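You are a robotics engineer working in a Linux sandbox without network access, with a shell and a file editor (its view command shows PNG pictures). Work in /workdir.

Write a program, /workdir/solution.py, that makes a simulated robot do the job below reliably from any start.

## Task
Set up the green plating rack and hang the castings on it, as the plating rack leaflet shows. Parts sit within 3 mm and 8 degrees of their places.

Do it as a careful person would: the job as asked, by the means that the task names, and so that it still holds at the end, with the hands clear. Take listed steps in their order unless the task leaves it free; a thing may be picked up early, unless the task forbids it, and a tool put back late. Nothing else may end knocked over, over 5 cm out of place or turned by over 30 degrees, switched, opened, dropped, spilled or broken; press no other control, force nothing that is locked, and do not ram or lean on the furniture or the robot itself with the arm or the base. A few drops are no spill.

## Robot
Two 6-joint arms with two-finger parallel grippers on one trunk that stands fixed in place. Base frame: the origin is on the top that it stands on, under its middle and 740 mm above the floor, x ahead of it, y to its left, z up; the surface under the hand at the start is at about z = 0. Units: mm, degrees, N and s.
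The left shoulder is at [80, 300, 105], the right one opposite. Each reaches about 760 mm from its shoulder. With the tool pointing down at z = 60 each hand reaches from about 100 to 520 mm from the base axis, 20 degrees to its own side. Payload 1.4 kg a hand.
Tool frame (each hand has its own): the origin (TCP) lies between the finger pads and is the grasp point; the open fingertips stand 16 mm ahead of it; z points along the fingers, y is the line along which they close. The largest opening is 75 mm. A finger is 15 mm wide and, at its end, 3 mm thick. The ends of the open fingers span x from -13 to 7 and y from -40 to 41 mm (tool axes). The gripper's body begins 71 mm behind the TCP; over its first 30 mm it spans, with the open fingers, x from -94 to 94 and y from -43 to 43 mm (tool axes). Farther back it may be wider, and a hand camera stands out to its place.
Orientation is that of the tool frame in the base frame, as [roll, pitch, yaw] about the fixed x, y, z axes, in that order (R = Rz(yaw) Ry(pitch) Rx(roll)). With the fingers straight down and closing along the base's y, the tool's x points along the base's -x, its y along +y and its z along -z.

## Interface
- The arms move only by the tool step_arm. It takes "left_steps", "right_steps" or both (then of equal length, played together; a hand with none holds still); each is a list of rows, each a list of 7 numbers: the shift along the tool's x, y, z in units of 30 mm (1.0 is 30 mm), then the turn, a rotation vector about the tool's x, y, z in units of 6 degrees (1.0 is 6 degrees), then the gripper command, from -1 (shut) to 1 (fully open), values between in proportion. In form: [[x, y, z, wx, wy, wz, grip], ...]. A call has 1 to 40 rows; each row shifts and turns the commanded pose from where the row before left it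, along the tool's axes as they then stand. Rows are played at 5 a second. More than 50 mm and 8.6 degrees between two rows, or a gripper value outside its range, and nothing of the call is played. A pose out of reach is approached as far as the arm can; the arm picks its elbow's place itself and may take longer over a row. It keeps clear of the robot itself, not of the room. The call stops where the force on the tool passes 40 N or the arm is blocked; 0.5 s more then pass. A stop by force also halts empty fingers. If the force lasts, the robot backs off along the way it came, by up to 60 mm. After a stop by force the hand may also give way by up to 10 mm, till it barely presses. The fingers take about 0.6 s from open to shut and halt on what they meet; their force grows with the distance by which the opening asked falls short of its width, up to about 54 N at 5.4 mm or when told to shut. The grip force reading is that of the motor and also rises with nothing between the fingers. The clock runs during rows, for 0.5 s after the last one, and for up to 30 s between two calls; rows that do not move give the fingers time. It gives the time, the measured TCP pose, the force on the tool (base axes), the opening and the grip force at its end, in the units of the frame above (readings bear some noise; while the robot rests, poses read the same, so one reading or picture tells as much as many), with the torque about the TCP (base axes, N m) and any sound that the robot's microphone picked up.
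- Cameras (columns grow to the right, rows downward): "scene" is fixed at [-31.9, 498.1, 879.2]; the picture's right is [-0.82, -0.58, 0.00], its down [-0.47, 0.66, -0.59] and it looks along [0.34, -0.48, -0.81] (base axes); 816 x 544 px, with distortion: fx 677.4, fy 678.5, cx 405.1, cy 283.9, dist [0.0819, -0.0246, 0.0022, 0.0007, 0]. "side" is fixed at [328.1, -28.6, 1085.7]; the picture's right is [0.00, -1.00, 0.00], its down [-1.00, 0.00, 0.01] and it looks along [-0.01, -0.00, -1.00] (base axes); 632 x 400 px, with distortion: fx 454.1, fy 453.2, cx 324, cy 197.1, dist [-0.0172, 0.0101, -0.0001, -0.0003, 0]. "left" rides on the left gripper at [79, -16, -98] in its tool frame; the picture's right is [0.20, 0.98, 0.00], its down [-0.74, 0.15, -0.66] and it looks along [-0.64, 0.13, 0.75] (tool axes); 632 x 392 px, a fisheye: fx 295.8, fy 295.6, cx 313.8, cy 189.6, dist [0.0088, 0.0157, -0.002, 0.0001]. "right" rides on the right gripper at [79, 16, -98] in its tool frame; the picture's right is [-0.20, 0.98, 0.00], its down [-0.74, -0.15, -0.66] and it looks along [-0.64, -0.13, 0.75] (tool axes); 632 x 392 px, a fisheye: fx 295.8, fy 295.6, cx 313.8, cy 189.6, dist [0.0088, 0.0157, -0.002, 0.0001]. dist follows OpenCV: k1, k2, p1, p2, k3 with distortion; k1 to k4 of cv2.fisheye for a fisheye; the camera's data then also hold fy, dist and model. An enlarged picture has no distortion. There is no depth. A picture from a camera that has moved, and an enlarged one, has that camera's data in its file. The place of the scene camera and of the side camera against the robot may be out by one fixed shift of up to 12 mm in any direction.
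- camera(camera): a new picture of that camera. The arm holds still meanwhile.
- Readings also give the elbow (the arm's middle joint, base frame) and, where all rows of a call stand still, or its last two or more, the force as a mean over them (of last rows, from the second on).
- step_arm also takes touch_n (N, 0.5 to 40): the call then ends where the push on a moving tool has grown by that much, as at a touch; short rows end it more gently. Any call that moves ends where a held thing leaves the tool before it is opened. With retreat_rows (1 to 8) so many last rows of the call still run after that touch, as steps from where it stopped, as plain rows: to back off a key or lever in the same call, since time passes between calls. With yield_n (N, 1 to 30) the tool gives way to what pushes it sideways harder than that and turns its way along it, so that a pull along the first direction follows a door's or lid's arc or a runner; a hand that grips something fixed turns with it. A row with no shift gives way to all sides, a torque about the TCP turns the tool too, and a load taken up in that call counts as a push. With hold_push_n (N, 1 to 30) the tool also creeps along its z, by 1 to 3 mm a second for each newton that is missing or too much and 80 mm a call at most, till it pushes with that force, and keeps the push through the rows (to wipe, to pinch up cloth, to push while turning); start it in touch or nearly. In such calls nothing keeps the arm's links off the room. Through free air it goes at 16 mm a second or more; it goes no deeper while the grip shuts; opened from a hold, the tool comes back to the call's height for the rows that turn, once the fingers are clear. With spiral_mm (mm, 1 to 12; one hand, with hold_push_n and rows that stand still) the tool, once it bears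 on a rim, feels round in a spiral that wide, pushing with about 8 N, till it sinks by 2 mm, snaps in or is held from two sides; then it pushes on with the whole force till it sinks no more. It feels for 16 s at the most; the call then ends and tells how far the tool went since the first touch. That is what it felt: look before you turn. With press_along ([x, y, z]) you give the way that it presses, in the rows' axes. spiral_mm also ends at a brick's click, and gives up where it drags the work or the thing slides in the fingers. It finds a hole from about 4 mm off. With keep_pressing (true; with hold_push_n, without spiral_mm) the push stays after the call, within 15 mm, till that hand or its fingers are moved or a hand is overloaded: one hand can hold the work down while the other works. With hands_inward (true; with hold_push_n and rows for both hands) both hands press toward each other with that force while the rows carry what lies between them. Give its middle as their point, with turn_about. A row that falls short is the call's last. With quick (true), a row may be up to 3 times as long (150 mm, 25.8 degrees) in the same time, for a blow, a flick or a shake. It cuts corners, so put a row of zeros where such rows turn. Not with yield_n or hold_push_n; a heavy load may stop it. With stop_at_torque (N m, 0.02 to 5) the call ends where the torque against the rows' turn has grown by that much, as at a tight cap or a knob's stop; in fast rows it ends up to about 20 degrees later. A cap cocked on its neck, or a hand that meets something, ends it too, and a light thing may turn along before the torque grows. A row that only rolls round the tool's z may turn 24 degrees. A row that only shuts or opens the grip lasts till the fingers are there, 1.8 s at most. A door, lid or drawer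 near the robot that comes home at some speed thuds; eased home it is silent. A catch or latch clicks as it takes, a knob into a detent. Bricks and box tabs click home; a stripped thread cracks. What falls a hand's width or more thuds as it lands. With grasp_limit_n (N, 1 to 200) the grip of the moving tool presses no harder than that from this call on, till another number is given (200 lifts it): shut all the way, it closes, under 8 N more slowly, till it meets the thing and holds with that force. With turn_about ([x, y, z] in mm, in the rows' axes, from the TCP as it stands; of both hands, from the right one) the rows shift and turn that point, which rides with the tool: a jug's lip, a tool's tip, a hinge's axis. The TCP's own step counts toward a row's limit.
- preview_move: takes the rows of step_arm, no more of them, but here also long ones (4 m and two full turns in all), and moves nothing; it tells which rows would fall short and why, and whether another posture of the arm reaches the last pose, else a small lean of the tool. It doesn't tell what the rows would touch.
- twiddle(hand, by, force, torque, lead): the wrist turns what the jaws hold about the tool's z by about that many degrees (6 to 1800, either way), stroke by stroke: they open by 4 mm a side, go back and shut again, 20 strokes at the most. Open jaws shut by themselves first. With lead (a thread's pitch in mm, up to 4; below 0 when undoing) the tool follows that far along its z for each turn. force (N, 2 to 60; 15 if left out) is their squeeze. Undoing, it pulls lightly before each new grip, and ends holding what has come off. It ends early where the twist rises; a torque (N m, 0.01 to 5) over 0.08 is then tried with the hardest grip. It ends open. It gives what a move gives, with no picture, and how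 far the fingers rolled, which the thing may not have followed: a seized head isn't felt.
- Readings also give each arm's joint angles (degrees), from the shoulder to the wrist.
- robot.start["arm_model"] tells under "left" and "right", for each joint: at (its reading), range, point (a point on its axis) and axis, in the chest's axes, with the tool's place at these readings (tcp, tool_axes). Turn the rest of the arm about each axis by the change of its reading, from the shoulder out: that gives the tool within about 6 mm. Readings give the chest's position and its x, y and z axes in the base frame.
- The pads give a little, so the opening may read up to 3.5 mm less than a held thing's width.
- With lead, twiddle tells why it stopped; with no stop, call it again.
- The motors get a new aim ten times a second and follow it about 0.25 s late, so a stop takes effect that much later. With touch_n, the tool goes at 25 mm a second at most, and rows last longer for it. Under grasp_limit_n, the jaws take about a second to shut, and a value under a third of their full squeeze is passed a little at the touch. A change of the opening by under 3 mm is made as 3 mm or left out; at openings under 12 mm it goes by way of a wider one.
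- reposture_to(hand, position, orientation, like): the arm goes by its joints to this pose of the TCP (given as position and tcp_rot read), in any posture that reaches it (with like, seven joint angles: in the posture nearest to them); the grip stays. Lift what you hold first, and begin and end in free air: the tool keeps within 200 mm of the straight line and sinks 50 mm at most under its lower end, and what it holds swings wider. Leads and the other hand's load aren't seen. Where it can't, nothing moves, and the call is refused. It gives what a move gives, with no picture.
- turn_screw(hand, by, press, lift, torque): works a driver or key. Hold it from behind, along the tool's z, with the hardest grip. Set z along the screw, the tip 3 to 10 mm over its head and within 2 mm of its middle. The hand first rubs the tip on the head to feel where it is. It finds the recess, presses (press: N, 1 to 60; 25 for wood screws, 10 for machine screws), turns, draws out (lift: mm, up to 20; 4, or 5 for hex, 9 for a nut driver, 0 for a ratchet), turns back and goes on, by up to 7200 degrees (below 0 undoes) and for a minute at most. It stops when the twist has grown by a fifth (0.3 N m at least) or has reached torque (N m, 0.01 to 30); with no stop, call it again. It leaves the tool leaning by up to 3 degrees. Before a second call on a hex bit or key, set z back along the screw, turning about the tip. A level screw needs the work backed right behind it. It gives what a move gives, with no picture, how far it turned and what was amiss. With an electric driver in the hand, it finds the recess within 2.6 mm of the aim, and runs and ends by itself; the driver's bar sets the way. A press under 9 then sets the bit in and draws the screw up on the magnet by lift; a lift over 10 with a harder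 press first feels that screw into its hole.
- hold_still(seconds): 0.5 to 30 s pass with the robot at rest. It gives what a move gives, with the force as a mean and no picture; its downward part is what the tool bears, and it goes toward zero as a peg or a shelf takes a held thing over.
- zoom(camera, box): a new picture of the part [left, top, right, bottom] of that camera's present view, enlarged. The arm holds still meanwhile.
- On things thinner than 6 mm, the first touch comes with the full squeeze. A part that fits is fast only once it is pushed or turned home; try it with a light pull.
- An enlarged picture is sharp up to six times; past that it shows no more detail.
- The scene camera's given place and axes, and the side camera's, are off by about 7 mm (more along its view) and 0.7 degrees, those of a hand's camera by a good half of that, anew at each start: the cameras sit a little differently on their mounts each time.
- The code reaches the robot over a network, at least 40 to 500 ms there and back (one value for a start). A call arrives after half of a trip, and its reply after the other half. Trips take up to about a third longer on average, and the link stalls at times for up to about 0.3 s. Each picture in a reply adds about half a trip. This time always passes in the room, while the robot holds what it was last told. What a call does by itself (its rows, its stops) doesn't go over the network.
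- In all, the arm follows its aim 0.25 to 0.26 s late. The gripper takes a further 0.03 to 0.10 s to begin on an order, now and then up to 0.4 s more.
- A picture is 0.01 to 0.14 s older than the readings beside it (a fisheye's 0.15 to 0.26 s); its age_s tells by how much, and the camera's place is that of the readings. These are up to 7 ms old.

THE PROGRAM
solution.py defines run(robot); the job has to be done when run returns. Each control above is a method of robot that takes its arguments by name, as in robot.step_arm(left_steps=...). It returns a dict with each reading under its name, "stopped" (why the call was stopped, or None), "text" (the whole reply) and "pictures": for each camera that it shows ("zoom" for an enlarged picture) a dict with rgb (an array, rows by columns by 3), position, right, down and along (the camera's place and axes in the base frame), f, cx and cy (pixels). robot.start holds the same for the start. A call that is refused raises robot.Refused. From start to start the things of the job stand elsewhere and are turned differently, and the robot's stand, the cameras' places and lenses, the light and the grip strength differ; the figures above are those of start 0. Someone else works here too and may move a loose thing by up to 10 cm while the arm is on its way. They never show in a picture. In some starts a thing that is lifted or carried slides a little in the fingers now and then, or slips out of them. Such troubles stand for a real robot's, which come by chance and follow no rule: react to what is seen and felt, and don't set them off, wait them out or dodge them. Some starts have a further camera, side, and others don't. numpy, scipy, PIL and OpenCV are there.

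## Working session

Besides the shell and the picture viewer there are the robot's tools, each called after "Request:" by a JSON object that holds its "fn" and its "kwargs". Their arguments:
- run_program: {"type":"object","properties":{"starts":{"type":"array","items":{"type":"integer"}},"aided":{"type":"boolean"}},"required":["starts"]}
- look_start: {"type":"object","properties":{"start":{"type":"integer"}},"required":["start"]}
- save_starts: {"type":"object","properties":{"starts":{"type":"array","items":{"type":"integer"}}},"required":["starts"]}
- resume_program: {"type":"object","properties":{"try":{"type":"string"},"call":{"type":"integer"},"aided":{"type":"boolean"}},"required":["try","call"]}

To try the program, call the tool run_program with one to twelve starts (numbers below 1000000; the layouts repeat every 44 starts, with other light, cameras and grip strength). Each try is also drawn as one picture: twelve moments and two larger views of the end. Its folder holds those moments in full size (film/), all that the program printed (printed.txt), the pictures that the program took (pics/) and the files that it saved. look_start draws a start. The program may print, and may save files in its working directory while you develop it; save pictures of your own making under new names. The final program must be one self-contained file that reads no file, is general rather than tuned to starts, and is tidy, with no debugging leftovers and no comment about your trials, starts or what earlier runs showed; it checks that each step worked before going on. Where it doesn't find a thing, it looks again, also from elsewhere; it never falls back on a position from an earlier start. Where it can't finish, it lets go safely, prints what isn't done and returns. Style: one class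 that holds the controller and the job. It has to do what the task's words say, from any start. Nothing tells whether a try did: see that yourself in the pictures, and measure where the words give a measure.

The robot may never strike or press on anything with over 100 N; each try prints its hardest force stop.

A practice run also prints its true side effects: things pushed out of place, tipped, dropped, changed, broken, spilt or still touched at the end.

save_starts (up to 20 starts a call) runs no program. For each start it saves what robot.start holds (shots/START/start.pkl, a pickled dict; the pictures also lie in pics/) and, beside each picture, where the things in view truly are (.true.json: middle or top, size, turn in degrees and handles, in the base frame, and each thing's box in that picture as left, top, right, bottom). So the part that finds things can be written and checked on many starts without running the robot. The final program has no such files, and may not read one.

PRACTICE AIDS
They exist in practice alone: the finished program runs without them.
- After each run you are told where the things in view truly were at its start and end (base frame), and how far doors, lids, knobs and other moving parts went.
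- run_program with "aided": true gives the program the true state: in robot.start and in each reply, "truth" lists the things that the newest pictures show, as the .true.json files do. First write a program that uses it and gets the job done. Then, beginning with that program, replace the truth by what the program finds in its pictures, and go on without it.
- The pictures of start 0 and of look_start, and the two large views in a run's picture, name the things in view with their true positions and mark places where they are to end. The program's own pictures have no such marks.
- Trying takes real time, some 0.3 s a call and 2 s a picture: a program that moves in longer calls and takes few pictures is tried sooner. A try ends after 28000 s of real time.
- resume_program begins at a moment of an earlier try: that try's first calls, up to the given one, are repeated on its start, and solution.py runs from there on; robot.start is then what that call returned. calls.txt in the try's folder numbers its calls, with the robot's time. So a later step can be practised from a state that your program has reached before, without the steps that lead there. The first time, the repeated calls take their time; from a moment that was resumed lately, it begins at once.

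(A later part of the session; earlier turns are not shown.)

```bash
cd /workdir && cat src/p2.py
```

```text
# ---------------------------------------------------------------- fitting shapes to pictures
# A view is a picture without distortion: rgb, f, centre, the camera's pose, and a mask of what the robot hides.

EDGE_STRENGTH = {'green': .03, 'copper': .035, 'gold': .035, 'silver': .018, 'pale': .02, 'dark': .03}
GOOD_SCORE = {'green': .5, 'copper': .48, 'gold': .45, 'silver': .35}


def pixels(view, local):
    return local[..., :2] / np.maximum(local[..., 2:], 1) * view.f + view.centre


def project(view, points):
    return pixels(view, apply(inv(view.pose), points))


def ground(view, pixel, height):
    """Where the ray through a pixel is at that height."""
    ray = view.pose[:3, :3] @ np.r_[pixel - view.centre, view.f]
    return view.pose[:3, 3] + ray * (height - view.pose[2, 3]) / min(ray[2], -1e-3)


def sample(image, at, outside=0):
    return cv2.remap(image, at.astype(np.float32), None, cv2.INTER_LINEAR, borderValue=outside)


def clipped(hull, level):
    """The part of a hull in which `level`, given at its corners, is positive."""
    keep = level > 0
    if keep.all() or not keep.any():
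        return hull[keep]
    shares = level[keep] / (level[keep] - level[~keep, None])
    return np.unique(np.vstack([hull[keep], *(hull[keep] + (hull[~keep, None] - hull[keep]) * shares[..., None])]), axis=0)


def paint(view, hulls, pose=np.eye(4), mask=None, before=None):
    """Marks the pixels that these hulls cover, optionally only with what is nearer than the point `before`."""
    mask = np.zeros(view.rgb.shape[:2], np.uint8) if mask is None else mask
    limit = np.array([0, 0, 1e5]) if before is None else apply(inv(view.pose), before)
    for hull in apply(inv(view.pose) @ pose, hulls):
        hull = clipped(hull, hull[:, 2] - 15)
        hull = clipped(hull, (limit - hull) @ limit)
        if len(hull):
            cv2.fillConvexPoly(mask, cv2.convexHull((8 * pixels(view, hull)).round().astype(np.int32)), 1, cv2.LINE_8, 3)
    return mask


def grown(mask, by):
    return cv2.dilate(mask, np.ones((2 * int(by) + 1,) * 2, np.uint8))


def tint(view, colour):
    """A picture that is the brighter the more a pixel has of this colour."""
    if colour not in view.cache:
        red, green, blue = cv2.split(cv2.GaussianBlur(view.rgb.astype(np.float32), (0, 0), .9))
        if colour == 'green':
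            value = (green - np.maximum(red, blue)) / (green + 30)
        elif colour in ('copper', 'gold'):
            value = (red - blue) / (red + blue + 25)
        elif colour == 'silver':
            value = np.log(red + green + blue + 90) + 2 * (blue - red) / (red + blue + 100)
        else:
            value = np.log(red + green + blue + 90) * (-1 if colour == 'dark' else 1)
        view.cache[colour] = value
    return view.cache[colour]


def colour_response(view, colour, at, normals):
    """How well the picture shows, at each pixel in `at`, an edge of that colour with that row's normal (1: just)."""
    if ('slope', colour) not in view.cache:
        value = tint(view, colour) / (-8 * EDGE_STRENGTH[colour])
        view.cache['slope', colour] = np.dstack([cv2.Sobel(value, -1, 1, 0), cv2.Sobel(value, -1, 0, 1)])
    slope = sample(view.cache['slope', colour], at)
    nx, ny = normals.astype(np.float32).T[:, :, None]
    across, along = slope[..., 0] * nx + slope[..., 1] * ny, slope[..., 1] * nx - slope[..., 0] * ny
    return (abs(across) if colour == 'silver' else across) - .8 * abs(along)


def edge_response(view, shape, points, at, normals):
    """The same for the edges at these points of a shape."""
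    response, bare = colour_response(view, shape.colour, at, normals), points[:, 0] < shape.coloured_from
    if bare.any():
        response[bare] = colour_response(view, 'silver', at[bare], normals[bare])
    return response


def outline(view, shape, pose, hidden):
    """The visible points of a shape's outline: in its own frame, as pixels, with their outward normals."""
    to_camera = inv(view.pose) @ pose
    edges = np.vstack([shape.edges, shape.edges])
    rays = unit(edges[:, :3] - inv(to_camera)[:3, 3])
    normals = unit(np.cross(edges[:, 3:6], rays)) * np.repeat([[1], [-1]], len(shape.edges), 0)
    keep = np.ones(len(edges), bool)
    for limit in (edges[:, 6:9], edges[:, 9:12]):
        glancing = shape.sheen * (edges[:, 12] > .4) * ((rays * limit).sum(1) > 0)
        keep &= (normals * limit).sum(1) >= glancing
    points = (edges[:, :3] + normals * edges[:, 12:])[keep]
    normals = unit(normals[keep] @ to_camera[:2, :3].T)
    local = apply(to_camera, points)
    at = pixels(view, local)
    keep = np.nonzero((local[:, 2] > 20) & (at > 5).all(1) & (at < np.subtract(hidden.shape[::-1], 6)).all(1))[0]
    covered = paint(view, shape.hulls, pose, hidden.copy())
    for step in (1.7, 3.5):
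        probe = (at[keep] + step * normals[keep]).round().astype(int)
        keep = keep[covered[probe[:, 1], probe[:, 0]] == 0]
    return points[keep], at[keep], normals[keep]


def sensitivity(view, pose, points, normals):
    """How far each point's pixel moves along its normal for a small motion of the shape."""
    to_camera = inv(view.pose) @ pose
    local = apply(to_camera, points)
    rows = np.c_[normals, -(normals * local[:, :2]).sum(1) / local[:, 2]] * view.f / local[:, 2:] @ to_camera[:3, :3]
    return np.c_[rows, np.radians(np.cross(points, rows))]


def slide(view, shape, pose, cov, hidden):
    """Moves a pose, within what its covariance allows, by the shift in the picture that suits its outline best."""
    points, at, normals = outline(view, shape, pose, hidden)
    if len(points) < 12:
        return 0., pose
    moves = sensitivity(view, pose, np.tile(points.mean(0), (2, 1)), np.eye(2))
    blur = moves @ cov @ moves.T + np.eye(2)
    reach = np.minimum(np.ceil(1.5 * np.sqrt(np.diag(blur))), 45)
    shifts = 2 * np.mgrid[-reach[0]:reach[0] + 1, -reach[1]:reach[1] + 1].transpose(1, 2, 0)
    some = slice(None, None, 1 + len(at) // 160)
    motions = cov @ moves.T @ inv(blur) @ shifts.reshape(-1, 2).T
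    moved = np.dstack([sensitivity(view, pose, points[some], np.tile(axis, (len(at[some]), 1))).astype(np.float32)
                       @ motions.astype(np.float32) for axis in np.eye(2)])
    response = edge_response(view, shape, points[some], at[some, None].astype(np.float32) + moved, normals[some])
    score = cv2.GaussianBlur(np.clip(response, 0, 1.5).mean(0).reshape(shifts.shape[:2]), (0, 0), .8)
    score = score * np.exp(-.03 * (shifts @ inv(blur) * shifts).sum(-1))
    return score.max(), pose @ frame(*motions[:, score.argmax()])


def nearest_edges(view, shape, points, at, normals, reach):
    """For each outline pixel, how far along its normal the likeliest edge lies, and whether there is one."""
    steps = np.arange(-reach - 1., reach + 2)
    response = edge_response(view, shape, points, at[:, None] + steps[:, None] * normals[:, None], normals)
    before, here, after = response[:, :-2], response[:, 1:-1], response[:, 2:]
    merit = ((here >= before) & (here > after) & (here > 1)) * np.sqrt(abs(here)) * np.exp(-(steps[1:-1] / reach) ** 2)
    best = np.arange(len(at)), merit.argmax(1)
    bend = np.minimum(before[best] - 2 * here[best] + after[best], -1e-6)
    return steps[1:-1][best[1]] + np.clip((before[best] - after[best]) / (2 * bend), -.5, .5), merit[best] > 0


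def fit(view, shape, guess, cov, hidden, reaches=(12, 9, 7, 5, 4, 3), start=None):
    """Fits a shape's pose to a view.  The score is the share of its visible outline that lies on an edge."""
    pose = slide(view, shape, guess, cov, hidden)[1] if start is None else start
    prior = information = inv(cov)
    for reach in reaches:
        points, at, normals = outline(view, shape, pose, hidden)
        count = len(points)
        if count < 12:
            return Bag(pose=guess, cov=cov, score=0., count=count)
        offsets, found = nearest_edges(view, shape, points, at, normals, reach)
        points, normals, targets = points[found], normals[found], (at + offsets[:, None] * normals)[found]
        for _ in range(3):
            misses = ((targets - project(view, apply(pose, points))) * normals).sum(1)
            weights = (3 / reach) ** 2 / (1 + (4 * misses / reach) ** 2) / 2
            rows = sensitivity(view, pose, points, normals)
            information = rows.T @ (rows * weights[:, None]) + prior
            pull = rows.T @ (weights * misses) - prior @ twist(inv(guess) @ pose)
            pose = pose @ frame(*np.linalg.solve(information, pull))
    return Bag(pose=pose, cov=inv(information), score=(abs(misses) < 1.5).sum() / count, count=count)


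def best_fit(view, shape, guesses, sigmas, hidden):
    """The best fit from several guesses, each uncertain by `sigmas` in upright axes."""
    starts = []
    for guess in guesses:
        cov = spread(sigmas, inv(guess) @ frame(*guess[:3, 3]))
        starts.append((*slide(view, shape, guess, cov, hidden), guess, cov))
    starts.sort(key=lambda start: -start[0])
    fits = [fit(view, shape, guess, cov, hidden, start=pose) for _, pose, guess, cov in starts[:4]]
    return max(fits, key=lambda found: found.score * found.count / (found.count + 30))


def likeliest(fits, colour):
    """The first of these fits unless a later one is clearly better; None if none is good."""
    best = Bag(score=-1.)
    for found in fits:
        if found.score > best.score + .12 or found.score > GOOD_SCORE[colour] > best.score:
            best = found
        if best.score > GOOD_SCORE[colour] + .12:
            break
    return best if best.score > GOOD_SCORE[colour] else None


def support(view, shape, pose, hidden):
    """How strongly the picture shows a shape's outline just where it is."""
    points, at, normals = outline(view, shape, pose, hidden)
    if len(at) < 8:
        return 0.
    near = at[:, None] + np.arange(-1.5, 1.6)[:, None] * normals[:, None]
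    return np.clip(edge_response(view, shape, points, near, normals).max(1), 0, 2).mean()


def rack_guesses(view):
    """Level poses at which the rack's frame covers the most green."""
    blur = 4 * view.f / max(250, norm(view.pose[:3, 3] - [350, 0, 100]))
    green = cv2.resize((tint(view, 'green') > .12).astype(np.uint8), None, fx=.5, fy=.5)
    green = cv2.morphologyEx(green, cv2.MORPH_TOPHAT, np.ones((2 * int(2.5 * blur) + 1,) * 2, np.uint8))
    nearness = np.pad(np.exp(-np.square(cv2.distanceTransform(1 - green, cv2.DIST_L2, 3) / blur)), 1)
    places = np.mgrid[150:600:9., -500:500:9., 0:1].reshape(3, -1).T
    to_camera, guesses = inv(view.pose), []
    for yaw in range(0, 360, 6):
        points = apply(to_camera @ frame(rz=yaw), SHAPES['frame'].balls[::7, :3])
        at = pixels(view, points + (places @ to_camera[:3, :3].T)[:, None]) / 2 + 1.5
        at = np.clip(at, 0, np.subtract(nearness.shape[::-1], 1)).astype(int)
        score = nearness[at[..., 1], at[..., 0]].mean(1)
        guesses.append((score.max(), frame(*places[score.argmax()], rz=yaw)))
    return [pose for _, pose in sorted(guesses, key=lambda guess: -guess[0])[:4]]


def table_and_clutter(view):
    """The pixels that show the bare table, something light or coloured on it, and plain surfaces of another colour."""
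    smooth = cv2.GaussianBlur(np.dstack([tint(view, 'pale'), 4 * tint(view, 'copper'), tint(view, 'green')]), (0, 0), 1.)
    slope = np.sqrt((cv2.Sobel(smooth, -1, 1, 0) ** 2 + cv2.Sobel(smooth, -1, 0, 1) ** 2).sum(-1)) / 8
    near = (paint(view, [CORNERS * [180, 380, 0] + [270, 0, 0]]) > 0) & (view.hidden == 0)
    calm = (slope < max(.011, 1.8 * np.median(slope[near]))) & (view.hidden == 0)
    off = smooth - np.median(smooth[near & calm], 0)
    light, colour = off[..., 0], norm(off[..., 1:], axis=-1)
    labels, count = ndimage.label(ndimage.binary_opening(calm & (colour < .13) & (abs(light) < .42), np.ones((5, 5))))
    typical = np.bincount(labels[(light > -.15) & (colour < .06)], minlength=count + 1)
    table = (typical > 80) & (typical > .25 * np.bincount(labels.ravel()))
    bare = ndimage.binary_dilation(table[labels] & (labels > 0), iterations=2)
    return bare, ~bare & ((light > -.1) | (colour > .1) & (light > -.35)), calm & (colour > .1)


def blobs(view, mask, height):
    """The patches of a mask as they would lie at that height: middle, heading, length, width and mean colour."""
    count, labels, stats, _ = cv2.connectedComponentsWithStats(
        cv2.morphologyEx(mask.astype(np.uint8), cv2.MORPH_CLOSE, np.ones((3, 3), np.uint8)))
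    for label in range(1, count):
        if stats[label, cv2.CC_STAT_AREA] < 20:
            continue
        rows, columns = np.nonzero(labels == label)
        rays = np.c_[np.c_[columns, rows] - view.centre, np.full(len(rows), view.f)] @ view.pose[:3, :3].T
        if (unit(rays)[:, 2] > -.3).any():
            continue
        spots = view.pose[:2, 3] + rays[:, :2] * (height - view.pose[2, 3]) / rays[:, 2:]
        middle, sides, angle = cv2.minAreaRect(spots.astype(np.float32))
        yield Bag(middle=np.r_[middle, height], heading=angle + 90 * (sides[1] > sides[0]), length=max(sides),
                  width=min(sides), rgb=view.rgb[rows, columns].mean(0))
```

```bash
cd /workdir && cat src/p3.py
```

```text
# ---------------------------------------------------------------- the job's parts, seats and grasps

def seats():
    """The leaflet's steps in order: each part's kind, its pose in the rack's frame and the bar that it hangs on."""
    def seat(kind, pose, base=None):
        return Bag(kind=kind, pose=pose, base=base, thing=None, attempts=0)

    bars = [seat('bar', frame(x, 0, top - POCKET_DEPTH + 9)) for x, top in POCKETS]
    castings = [seat(kind, bar.pose @ frame(-13.5, y, -7 - np.sqrt((radius - WALL) ** 2 - 2.5 ** 2)), bar)
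                for (kind, radius), bar in zip(RADIUS.items(), bars[::-1]) for y in PRONGS[::-1]]
    return bars + castings + [seat('hook', frame(POST_X, y, POST_TOP + 6.9)) for y in (POST_Y, -POST_Y)]


def resting(kind):
    """The ways in which a part lies on a level top, the usual one first."""
    if kind in RADIUS:
        return [frame(z=RADIUS[kind]), frame(z=3.5, ry=90)]
    if kind == 'hook':
        return [frame(z=6.5, rx=96), frame(z=6.5, rx=-96)]
    return [frame(z=9), frame(z=3, ry=90), frame(z=9.3, ry=-150)]


def grasp(at, tilt, pad_x, pad_z, width, cost):
    """A tool pose in a part's frame: down on to `at`, tilted toward its x, with that spot of the pads on it."""
    pose = at @ frame(ry=180 - tilt) @ frame(-pad_x, 0, -pad_z)
    return Bag(pose=pose, width=width, cost=cost)


def grasps(kind):
    if kind in RADIUS:
        deep = (1, 12) if kind == 'medium hoop' else (.5, 11)
        ways = [(tilt, *deep) for tilt in (45, 39, 32, 54, 20, 5, -15)] + [(70, -1.5, 14.2), (80, -.5, 14), (90, 1, 13.7)]
        return [grasp(np.eye(4), *way, 2 * RADIUS[kind], abs(way[0] - 43) / 10) for way in ways]
    if kind == 'bar':
        ways = [(60, 14), (60, 24), (60, 2), (55, -12), (45, 14), (45, 25), (45, 34), (30, 34), (30, 40), (30, 45)]
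        return [grasp(frame(0, end * along, 1.5, rz=-90 * end), tilt, 1, 12, 6, abs(tilt - 14) / 15 + (60 - along) / 15)
                for along, tilt in ways for end in (1, -1)]
    return [grasp(frame(rx=90 * face) @ frame(rz=90 * face * end), tilt, 1 + 1.5 * end, 13, 11.8, abs(tilt + 20) / 15)
            for tilt in (-20, -10, 0, 15) for face in (1, -1) for end in (1, -1)]


def likenesses(kind):
    """The turns that leave a part as it is."""
    if kind not in RADIUS:
        return np.eye(4)[None]
    return np.array([frame(rz=flip) @ frame(rx=roll) for flip in (0, 180) for roll in range(0, 360, 9)])


PARTS = ['bar', *RADIUS, 'hook']
GRASPS = {kind: grasps(kind) for kind in PARTS}
TURNING_GRASPS = [grasp(frame(z=2, rz=way), tilt, 1.5, 12, 11.8, abs(tilt - 45) / 15)
                  for tilt in (45, 35, 60) for way in (0, 90, -90, 180)]
SHIFTING_GRASPS = [grasp(frame(0, -end * along, 1.5, rz=-90 * end), tilt, 1, 12, 6, 1 + abs(along) / 20)
                   for along, tilt in ((0, 0), (0, -20), (30, 0), (30, -20), (55, -10), (95, -10), (-85, 25), (-105, 14),
                                       (-105, 40)) for end in (1, -1)]
LIKENESSES = {kind: likenesses(kind) for kind in PARTS}
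TRAY_SLOTS = [(kind, frame(x, y, 5 + RADIUS[kind])) for kind, y in (('medium hoop', -3.8), ('large hoop', 52.2))
              for x in (-60, -20, 20, 60)]

SPARE_OPENING = 14.
BACK_OFF = 28.
ATTEMPTS = 10
TIGHT = 20.  # the cost of a reach that leaves no margin
THREADING = {'ring': 9.5, 'medium hoop': 11., 'large hoop': 11.}  # how high a casting is held to pass the prong's lip
SEAT_PLAY = {'bar': [2., 1., .5], 'hook': [3., 3., 6.], **dict.fromkeys(RADIUS, [1., 1., 6.])}  # likely turns
PARKED = np.array([0., -25, 110, 80, 0, 0])
MAST = np.array([[np.interp(z, [90, 570, 760], [0, -168, -120]), 0, z, 48 if z < 60 else 32] for z in range(0, 760, 30)])
# An arm's errors: joint offsets, sag and play, then the tool's pose and the foot's place.
ARM_SIGMAS = np.r_[[2.] * 6, [.15] * 6, [.12] * 6, [1.5] * 3, [.4] * 3, [3.] * 3]
ARM_GUESS = np.r_[[0.] * 12, [-.14, -.04, -.04, -.12, -.14, -.18], [0.] * 9]
# A joint's lag: its friction, the friction's growth with load, its sag under load; then the drift of the command.
LAG_GUESS = np.r_[.41, .18, .55, .58, .68, .62, 0, .12, .04, .15, .12, 0, 0, -.03, -.02, [0.] * 6]
LAG_SIGMAS = np.r_[[.2] * 6, 0, .035, .04, .08, .08, 0, [.035] * 6, [.3] * 3]
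LEAST_STEP = np.array([.12, .35, .25, .15, .15, .15])  # friction lets no joint move by less
REACH = np.array([7., 7, 6, 4, 4, 2.5])  # mm for a degree of each joint
HOME_GROUND = CORNERS[::2, :2] * [400, 385] + [140, 0]  # what the arms cover at the start
MAP_LOW, MAP_HIGH, MAP_CELL = np.array([-40, -800]), np.array([800, 800]), 4
MAP_CELLS = np.mgrid[MAP_LOW[0]:MAP_HIGH[0]:MAP_CELL, MAP_LOW[1]:MAP_HIGH[1]:MAP_CELL, 0:1][..., 0].transpose(1, 2, 0)


def map_cells(points):
    return tuple(np.clip((points[:, :2] - MAP_LOW) / MAP_CELL + .5, 0, np.subtract(MAP_CELLS.shape[:2], 1)).astype(int).T)


def cheapest(options):
    return min(options, key=lambda option: option.cost, default=None)


class Setback(Exception):
    """A step did not work out; the job looks again and goes on."""


class PlatingRackJob:
    def __init__(self, robot):
        self.robot = robot
        self.lenses = dict(robot.start['pictures'])
        self.fixed = {name: self.given_pose(lens) for name, lens in self.lenses.items() if name in ('scene', 'side')}
        size = len(ARM_GUESS)
        self.arms = [self.new_arm('left', 1, slice(0, size)), self.new_arm('right', -1, slice(size, 2 * size))]
        self.read(robot.start)
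        self.errors = np.r_[ARM_GUESS, ARM_GUESS, 0, 0, 0]  # those of both arms, then the rack's x, y and heading
        self.errors_cov = np.diag(np.square(np.r_[ARM_SIGMAS, ARM_SIGMAS, 15, 15, 2]))
        self.seats = seats()
        self.rack = Bag(kind='frame', pose=np.eye(4), seat=None)
        self.things = []
        self.tries = []
        self.busy = None
        self.in_doubt = True
        self.overviews = []
        self.clutter_depth = np.full((MAP_HIGH - MAP_LOW) // MAP_CELL, -200., np.float32)
        self.clutter_tall = np.zeros(self.clutter_depth.shape, bool)
        self.open_table = np.zeros(self.clutter_depth.shape, bool)
        self.walls = ConvexHull(HOME_GROUND).equations
        self.arm_room = 30.

    @staticmethod
    def given_pose(lens):
        pose = frame(*lens['position'])
        pose[:3, :3] = Rotation.from_matrix(np.array([lens['right'], lens['down'], lens['along']]).T).as_matrix()
        return pose

    def new_arm(self, name, side, part):
        start = self.robot.start
        tool = frame(*start[name + '_position'])
        tool[:3, :3] = Rotation.from_euler('xyz', start[name + '_tcp_rot'], degrees=True).as_matrix()
        q = angles_for(side, tool)
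        return Bag(name=name, side=side, part=part, q=q, aim=q.copy(), play=np.zeros(6), grip=75., opening=75.,
                   mount=inv(tool) @ self.given_pose(self.lenses[name]), mount_cov=spread([2.2, 2.2, 4.5, .2, .2, .3]),
                   trim=np.eye(4), lag=LAG_GUESS, lag_cov=np.diag(np.square(LAG_SIGMAS)), told=None,
                   held=None, hold=None, first_hold=None, width=0., in_step=False, way_out=[], body_room=12., bumps=[])

    # ------------------------------------------------------------ moving an arm

    def read(self, reply):
        for arm in self.arms:
            arm.told = [float(angle) for angle in reply[arm.name + '_joint angles']]
            q = (np.delete(arm.told, 2) - [0, 0, 0, 0, 90, 0]) * [-arm.side, 1, 1, 1, -arm.side, -arm.side]
            frames = chain(arm.side, q)
            rows = jacobian(frames, frames[-1, :3, 3])[:3]
            q += rows.T @ np.linalg.solve(rows @ rows.T + np.eye(3), reply[arm.name + '_position'] - frames[-1, :3, 3])
            arm.play = np.clip(arm.play + np.where(abs(q - arm.q) > .08, q - arm.q, 0) / .18, -1, 1)
            arm.q, arm.opening = q, reply[arm.name + '_gripper_width']

    def tool_pose(self, arm, q=None, errors=None):
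        """Where the tool truly is, now or at the joint readings q."""
        q, play = (arm.q, arm.play) if q is None else (q, 0)
        own = (self.errors if errors is None else errors)[arm.part]
        true = q + own[:6] + own[6:12] * gravity(chain(arm.side, q)) + own[12:18] * play
        return frame(*own[24:]) @ chain(arm.side, true)[-1] @ frame(*own[18:24]) @ arm.trim

    def solve(self, arm, pose):
        """The joint readings at which the tool truly has this pose."""
        q = ideal = angles_for(arm.side, pose)
        for _ in range(3):
            if leeway(q) > -10:
                q = q + ideal - angles_for(arm.side, self.tool_pose(arm, q))
        return q

    @staticmethod
    def lag_terms(arm, q, way):
        """What each joint's lag depends on, and the covariance of what that leaves open."""
        frames = chain(arm.side, q)
        load, drift = gravity(frames), np.linalg.pinv(jacobian(frames, frames[-1, :3, 3]))[:, :3]
        return (np.hstack([np.diag(way), np.diag(way * abs(load)), np.diag(load), drift]),
                .5 ** 2 * drift @ drift.T + np.diag(np.square([.04, .08, .08, .14, .13, .14])))

    def lag(self, arm, q, way):
        """How far each joint comes to rest behind its command."""
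        return self.lag_terms(arm, q, way)[0] @ arm.lag

    def learn_lag(self, arm, way):
        arm.lag_cov[-3:, -3:] += .15 ** 2 * np.eye(3)
        terms, noise = self.lag_terms(arm, arm.q, way)
        moved = way != 0
        terms, surprise = terms[moved], (arm.aim - arm.q - terms @ arm.lag)[moved]
        weight = inv(terms @ arm.lag_cov @ terms.T + noise[moved][:, moved])
        gain = arm.lag_cov @ terms.T @ weight
        arm.lag = arm.lag + gain @ surprise / max(1, np.sqrt(surprise @ weight @ surprise / 15))
        arm.lag_cov -= gain @ terms @ arm.lag_cov

    def play_rows(self, arm, aims, **options):
        poses = [chain(arm.side, q)[-1] for q in [arm.aim] + aims]
        rows = [[*map(float, twist(inv(a) @ b) / [30, 30, 30, 6, 6, 6]), arm.grip / 37.5 - 1]
                for a, b in zip(poses, poses[1:])]
        for first in range(0, len(rows), 40):
            reply = self.robot.step_arm(**{arm.name + '_steps': rows[first:first + 40]}, **options)
            self.read(reply)
            arm.aim = aims[first:first + 40][-1]
            if reply['stopped'] or 'leant' in reply['text']:
                arm.bumps.append(arm.q)
            if reply['stopped'] or 'short' in reply['text']:
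                arm.in_step, self.busy = False, None
                if 'other arm' in reply['text']:
                    self.arm_room = min(self.arm_room + 12, 66)
                if "robot's body" in reply['text']:
                    arm.body_room = max(arm.body_room, self.body_gap(arm, arm.q) + 8)
                raise Setback(f"the {arm.name} arm stopped: {reply['stopped'] or 'a row fell short'}")

    def drive(self, arm, path, pace=30., free=True):
        """Moves smoothly through these joint readings, by up to `pace` mm a row, aiming ahead by the joints' lag."""
        self.get_in_step(arm)
        aims, lengths, q, play, slack = [arm.aim], [0.], arm.q, arm.play, self.errors[arm.part][12:18]
        for target in path:
            change = target - q - slack * play
            way = np.sign(change) * (abs(change) > .6 * LEAST_STEP)
            before, q, play = q, np.where(way, target - slack * way, q), np.where(way, way, play)
            taut = before + self.lag(arm, before, .7 * way)
            aims.append(np.where(way * (aims[-1] - taut) > 0, aims[-1], taut))
            aim, least = q + self.lag(arm, q, way), aims[-1] + np.clip(q - before, -.4, .4) * .7
            aims.append(np.clip(np.where(way * (least - aim) > 0, least, aim), LOWEST, HIGHEST))
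        for a, b in zip(aims, aims[1:]):
            poses = [chain(arm.side, q)[-1] for q in np.linspace(a, b, 7)]
            steps = np.array([twist(inv(c) @ d) for c, d in zip(poses, poses[1:])]) * [1, 1, 1, 5, 5, 5]
            lengths.append(lengths[-1] + 6 * norm(steps.reshape(-1, 3), axis=1).max() + 1e-6)
        times = np.linspace(0, 1, 4 + int(1.5 * lengths[-1] / pace))[1:]
        along = lengths[-1] * np.r_[times ** 2 * (3 - 2 * times), 1]
        self.play_rows(arm, list(np.array([np.interp(along, lengths, column) for column in np.transpose(aims)]).T))
        self.learn_lag(arm, free * way * (way * (arm.q - before) > .25))

    def glide(self, arm, poses, pace=8., free=True):
        """Moves the tool through these poses in straight lines."""
        here, path = self.tool_pose(arm), []
        for pose in poses:
            change = twist(inv(here) @ pose)
            shares = np.linspace(0, 1, 2 + int(max(norm(change[:3]) / 30, norm(change[3:]) / 6)))[1:]
            path += [self.solve(arm, here @ frame(*share * change)) for share in shares]
            here = pose
        if leeway(np.array(path)).min() < -1:
            raise Setback(f'out of reach of the {arm.name} arm')
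        self.drive(arm, path, pace, free)

    def settle(self, arm, target, about, tolerance, free=True):
        """Nudges the fewest joints until the tool is at `target`, within a tolerance that holds in the frame `about`."""
        rider, tolerance, misses = inv(target) @ about, np.array(tolerance, float), [np.inf] * 2
        for _ in range(6 if free else 3):
            here = self.tool_pose(arm) @ rider
            miss = twist(inv(here) @ about) / tolerance
            misses.append(norm(miss))
            if abs(miss).max() < 1 or misses[-1] > .9 * misses[-3]:
                return
            rows = np.kron(np.eye(2), here[:3, :3].T) @ jacobian(chain(arm.side, arm.q), here[:3, 3]) / tolerance[:, None]
            choices, noise = [(miss @ miss, np.zeros(6))], self.lag_terms(arm, arm.q, np.zeros(6))[1]
            for used in list(itertools.product((False, True), repeat=6))[1:]:
                step = np.linalg.lstsq(rows * used, miss, rcond=None)[0] * used
                step = np.sign(step) * np.maximum(abs(step), LEAST_STEP)
                choices.append((np.sum((miss - rows @ step) ** 2) + .6 * np.sum(rows * used @ noise * rows * used), step))
            step = min(choices, key=lambda choice: choice[0])[1]
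            if not step.any():
                return
            self.drive(arm, [arm.q + self.errors[arm.part][12:18] * arm.play + step], 5., free)

    def set_grip(self, arm, opening):
        self.get_in_step(arm)
        arm.grip = float(np.clip(opening, 0, 75))
        self.play_rows(arm, [arm.aim] * 3)

    def get_in_step(self, arm):
        """Gives the arm a command that is known exactly, since rows only count from the last one."""
        if arm.in_step:
            return
        arm.aim, arm.in_step = np.clip(arm.q, LOWEST + .5, HIGHEST - .5), True
        arm.lag = np.r_[arm.lag[:-3], 0, 0, 0]
        arm.lag_cov[-3:], arm.lag_cov[:, -3:] = 0, 0
        pose = chain(arm.side, arm.aim)[-1]
        turned = Rotation.from_matrix(pose[:3, :3]).as_euler('xyz', degrees=True)
        try:
            self.read(self.robot.reposture_to(hand=arm.name, position=pose[:3, 3].tolist(),
                                              orientation=turned.tolist(), like=arm.told))
        except self.robot.Refused:
            arm.lag_cov[-3:, -3:] = 6 ** 2 * np.eye(3)

    # ------------------------------------------------------------ keeping clear

    def body_balls(self, arm, q, tool, opening, first_link=10):
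        hand = hand_balls(arm.side, round(opening))
        return np.vstack([np.c_[apply(tool, hand[:, :3]), hand[:, 3]], link_balls(chain(arm.side, q))[first_link:]])

    def other(self, arm):
        return self.arms[arm.side > 0]

    def robot_balls(self, arms):
        """Balls that cover the mast and, with the room that the robot keeps around them, these arms as they stand."""
        balls = np.vstack([np.zeros((0, 4))] + [self.body_balls(arm, arm.q, self.tool_pose(arm), 75, 0) for arm in arms])
        return np.vstack([MAST, balls[(balls[:, 3] < 1) | (balls[:, 3] > 6)] + [0, 0, 0, self.arm_room]])

    def body_gap(self, arm, q):
        """The distance from the open hand to its own foot and upper arm, to the mast's foot and to former bumps."""
        frames = chain(arm.side, q)
        hand, own = self.body_balls(arm, q, frames[-1], 75, -3), np.vstack([link_balls(frames)[:10], MAST[:4]])
        return min([(cdist(hand[:, :3], own[:, :3]) - hand[:, 3:] - own[:, 3]).min()]
                   + [norm((q - bump) * REACH) / 2 - 10 for bump in arm.bumps])

    def clutter_gap(self, balls, cautious):
        """The distance to things that are not the job's.  They are taken to slope, or to be sheer if `cautious`."""
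        depth, tall = self.clutter_depth[map_cells(balls)], self.clutter_tall[map_cells(balls)]
        above = np.where(tall, balls[:, 2] - 330 if cautious else (balls[:, 2] - 12 - 1.45 * depth) / 1.76, np.inf)
        return (np.maximum(-depth, np.minimum(above, balls[:, 2] - 22)) - balls[:, 3]).min()

    def gap(self, balls, others, ignored=(), enough=10., cautious=False):
        """The least distance from these balls to the table, the walls, the things about and the balls `others`."""
        sides = -balls[:, :2] @ self.walls[:, :2].T - self.walls[:, 2]
        gap = min(enough, (np.minimum(balls[:, 2], sides.min(1, initial=1e3)) - balls[:, 3]).min(), self.clutter_gap(balls, cautious))
        low, high = (balls[:, :3] - balls[:, 3:]).min(0), (balls[:, :3] + balls[:, 3:]).max(0)
        others = others[box_distance(others[:, :3] - (low + high) / 2, (high - low) / 2) < others[:, 3] + gap]
        if len(others):
            gap = min(gap, (cdist(balls[:, :3], others[:, :3]) - balls[:, 3:] - others[:, 3]).min())
        for thing in self.things:
            shape = SHAPES[thing.kind]
            middle, size = apply(thing.pose, shape.middle), abs(thing.pose[:3, :3]) @ shape.half + 25
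            if (middle + size > low).all() and (middle - size < high).all() and all(thing is not x for x in ignored):
                gap = gap_to(shape, thing.pose, balls, gap)
        return gap

    def gap_at(self, arm, q, others, cautious):
        tool = self.tool_pose(arm, q)
        balls = self.body_balls(arm, q, tool, max(arm.grip, arm.opening))
        if arm.held:
            load = SHAPES[arm.held.kind].balls
            balls = np.vstack([balls, np.c_[apply(tool @ arm.hold, load[:, :3]), load[:, 3]]])
        return self.gap(balls, others, [arm.held], min(16., self.body_gap(arm, q) + 10 - arm.body_room), cautious)

    def route(self, arm, goal, cautious):
        """Joint readings that lead to the goal clear of everything, or None."""
        others = self.robot_balls([self.other(arm)])
        ends = [arm.q, goal]
        end_gaps = [self.gap_at(arm, q, others, cautious) for q in ends]
        rng = np.random.default_rng(len(self.things))
        nodes = ends + [q + [0, -lift, fold, 0, 0, 0] for q in ends for lift in (7, 15, 28) for fold in (-10, 0, 18)]
        nodes += [np.r_[q[0], PARKED[1:4] + [0, -raised, 0], q[4:] * roll] for q in ends for raised in (0, 25) for roll in (0, 1)]
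        nodes += [arm.q + (goal - arm.q) * share + rng.normal([0, -15, -5, 0, 0, 0], [12, 14, 18, 15, 12, 15])
                  for share in np.linspace(0, 1, 40)]
        nodes = np.array(ends + [q for q in nodes[2:] if leeway(q) > 3 and q[1] > PARKED[1] - 8
                                 and self.gap_at(arm, q, others, cautious) > 15])
        lengths = cdist(nodes * REACH, nodes * REACH) + 25
        cleared = set()

        def is_clear(a, b):
            for q in rng.permutation(np.linspace(nodes[a], nodes[b], 2 + int(lengths[a, b] / 18))[1:-1]):
                needed = min(13, *(gap - 2 + norm((q - end) * REACH) / 8 for gap, end in zip(end_gaps, ends)))
                if self.gap_at(arm, q, others, cautious) < needed:
                    lengths[a, b] = lengths[b, a] = np.inf
                    return False
            cleared.add((a, b))
            return True

        for _ in range(250):
            following, path = dijkstra(lengths, indices=1, return_predecessors=True)[1], [0]
            if following[0] < 0:
                break
            while path[-1] != 1:
                path.append(following[path[-1]])
            if all(leg in cleared or is_clear(*leg) for leg in zip(path, path[1:])):
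                return list(nodes[path[1:]])
        return None

    def travel(self, arm, goal, grip=None):
        if leeway(goal) < 0:
            raise Setback(f'out of reach of the {arm.name} arm')
        arm.grip = arm.grip if grip is None else float(grip)
        path = self.route(arm, goal, True) or self.route(arm, goal, False)
        if not path:
            raise Setback(f'no clear way for the {arm.name} arm')
        self.drive(arm, path, 24. if arm.held else 36.)

    def idle_swing(self, arm):
        toward = self.rack.pose[:2, 3] - np.multiply(JOINTS[0][0][:2], [1, arm.side])
        return np.degrees(np.arctan2(toward[1], toward[0])) + 42 * arm.side

    def park(self, arm, swing=None, others=None):
        """Folds an arm up, facing as near to `swing` as there is room; by default away from the rack."""
        others = self.robot_balls([self.other(arm)]) if others is None else others
        swing = self.idle_swing(arm) if swing is None else swing
        postures = [PARKED + [swing + turn, 0, -raised, 0, 0, 0] for turn in sorted(range(-60, 61, 15), key=abs)
                    for raised in (0, 25)]
        goal = max(postures, key=lambda q: self.gap_at(arm, q, others, True))
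        if abs(goal - arm.q).max() > 4:
            self.travel(arm, goal)

    def room_for(self, arm, tool):
        """The balls that the other arm has to keep clear of when this one goes to that pose."""
        return np.vstack([self.robot_balls([arm]), self.body_balls(arm, self.solve(arm, tool), tool, 75) + [0, 0, 0, self.arm_room + 18]])

    def make_way(self, arm, tool):
        """Parks the other arm unless it is idle and well clear of where this one is going."""
        idle, others = self.other(arm), self.room_for(arm, tool)
        if self.busy is not arm or self.gap_at(idle, idle.q, others, False) < 15:
            self.park(idle, others=others)
        self.busy = arm
```

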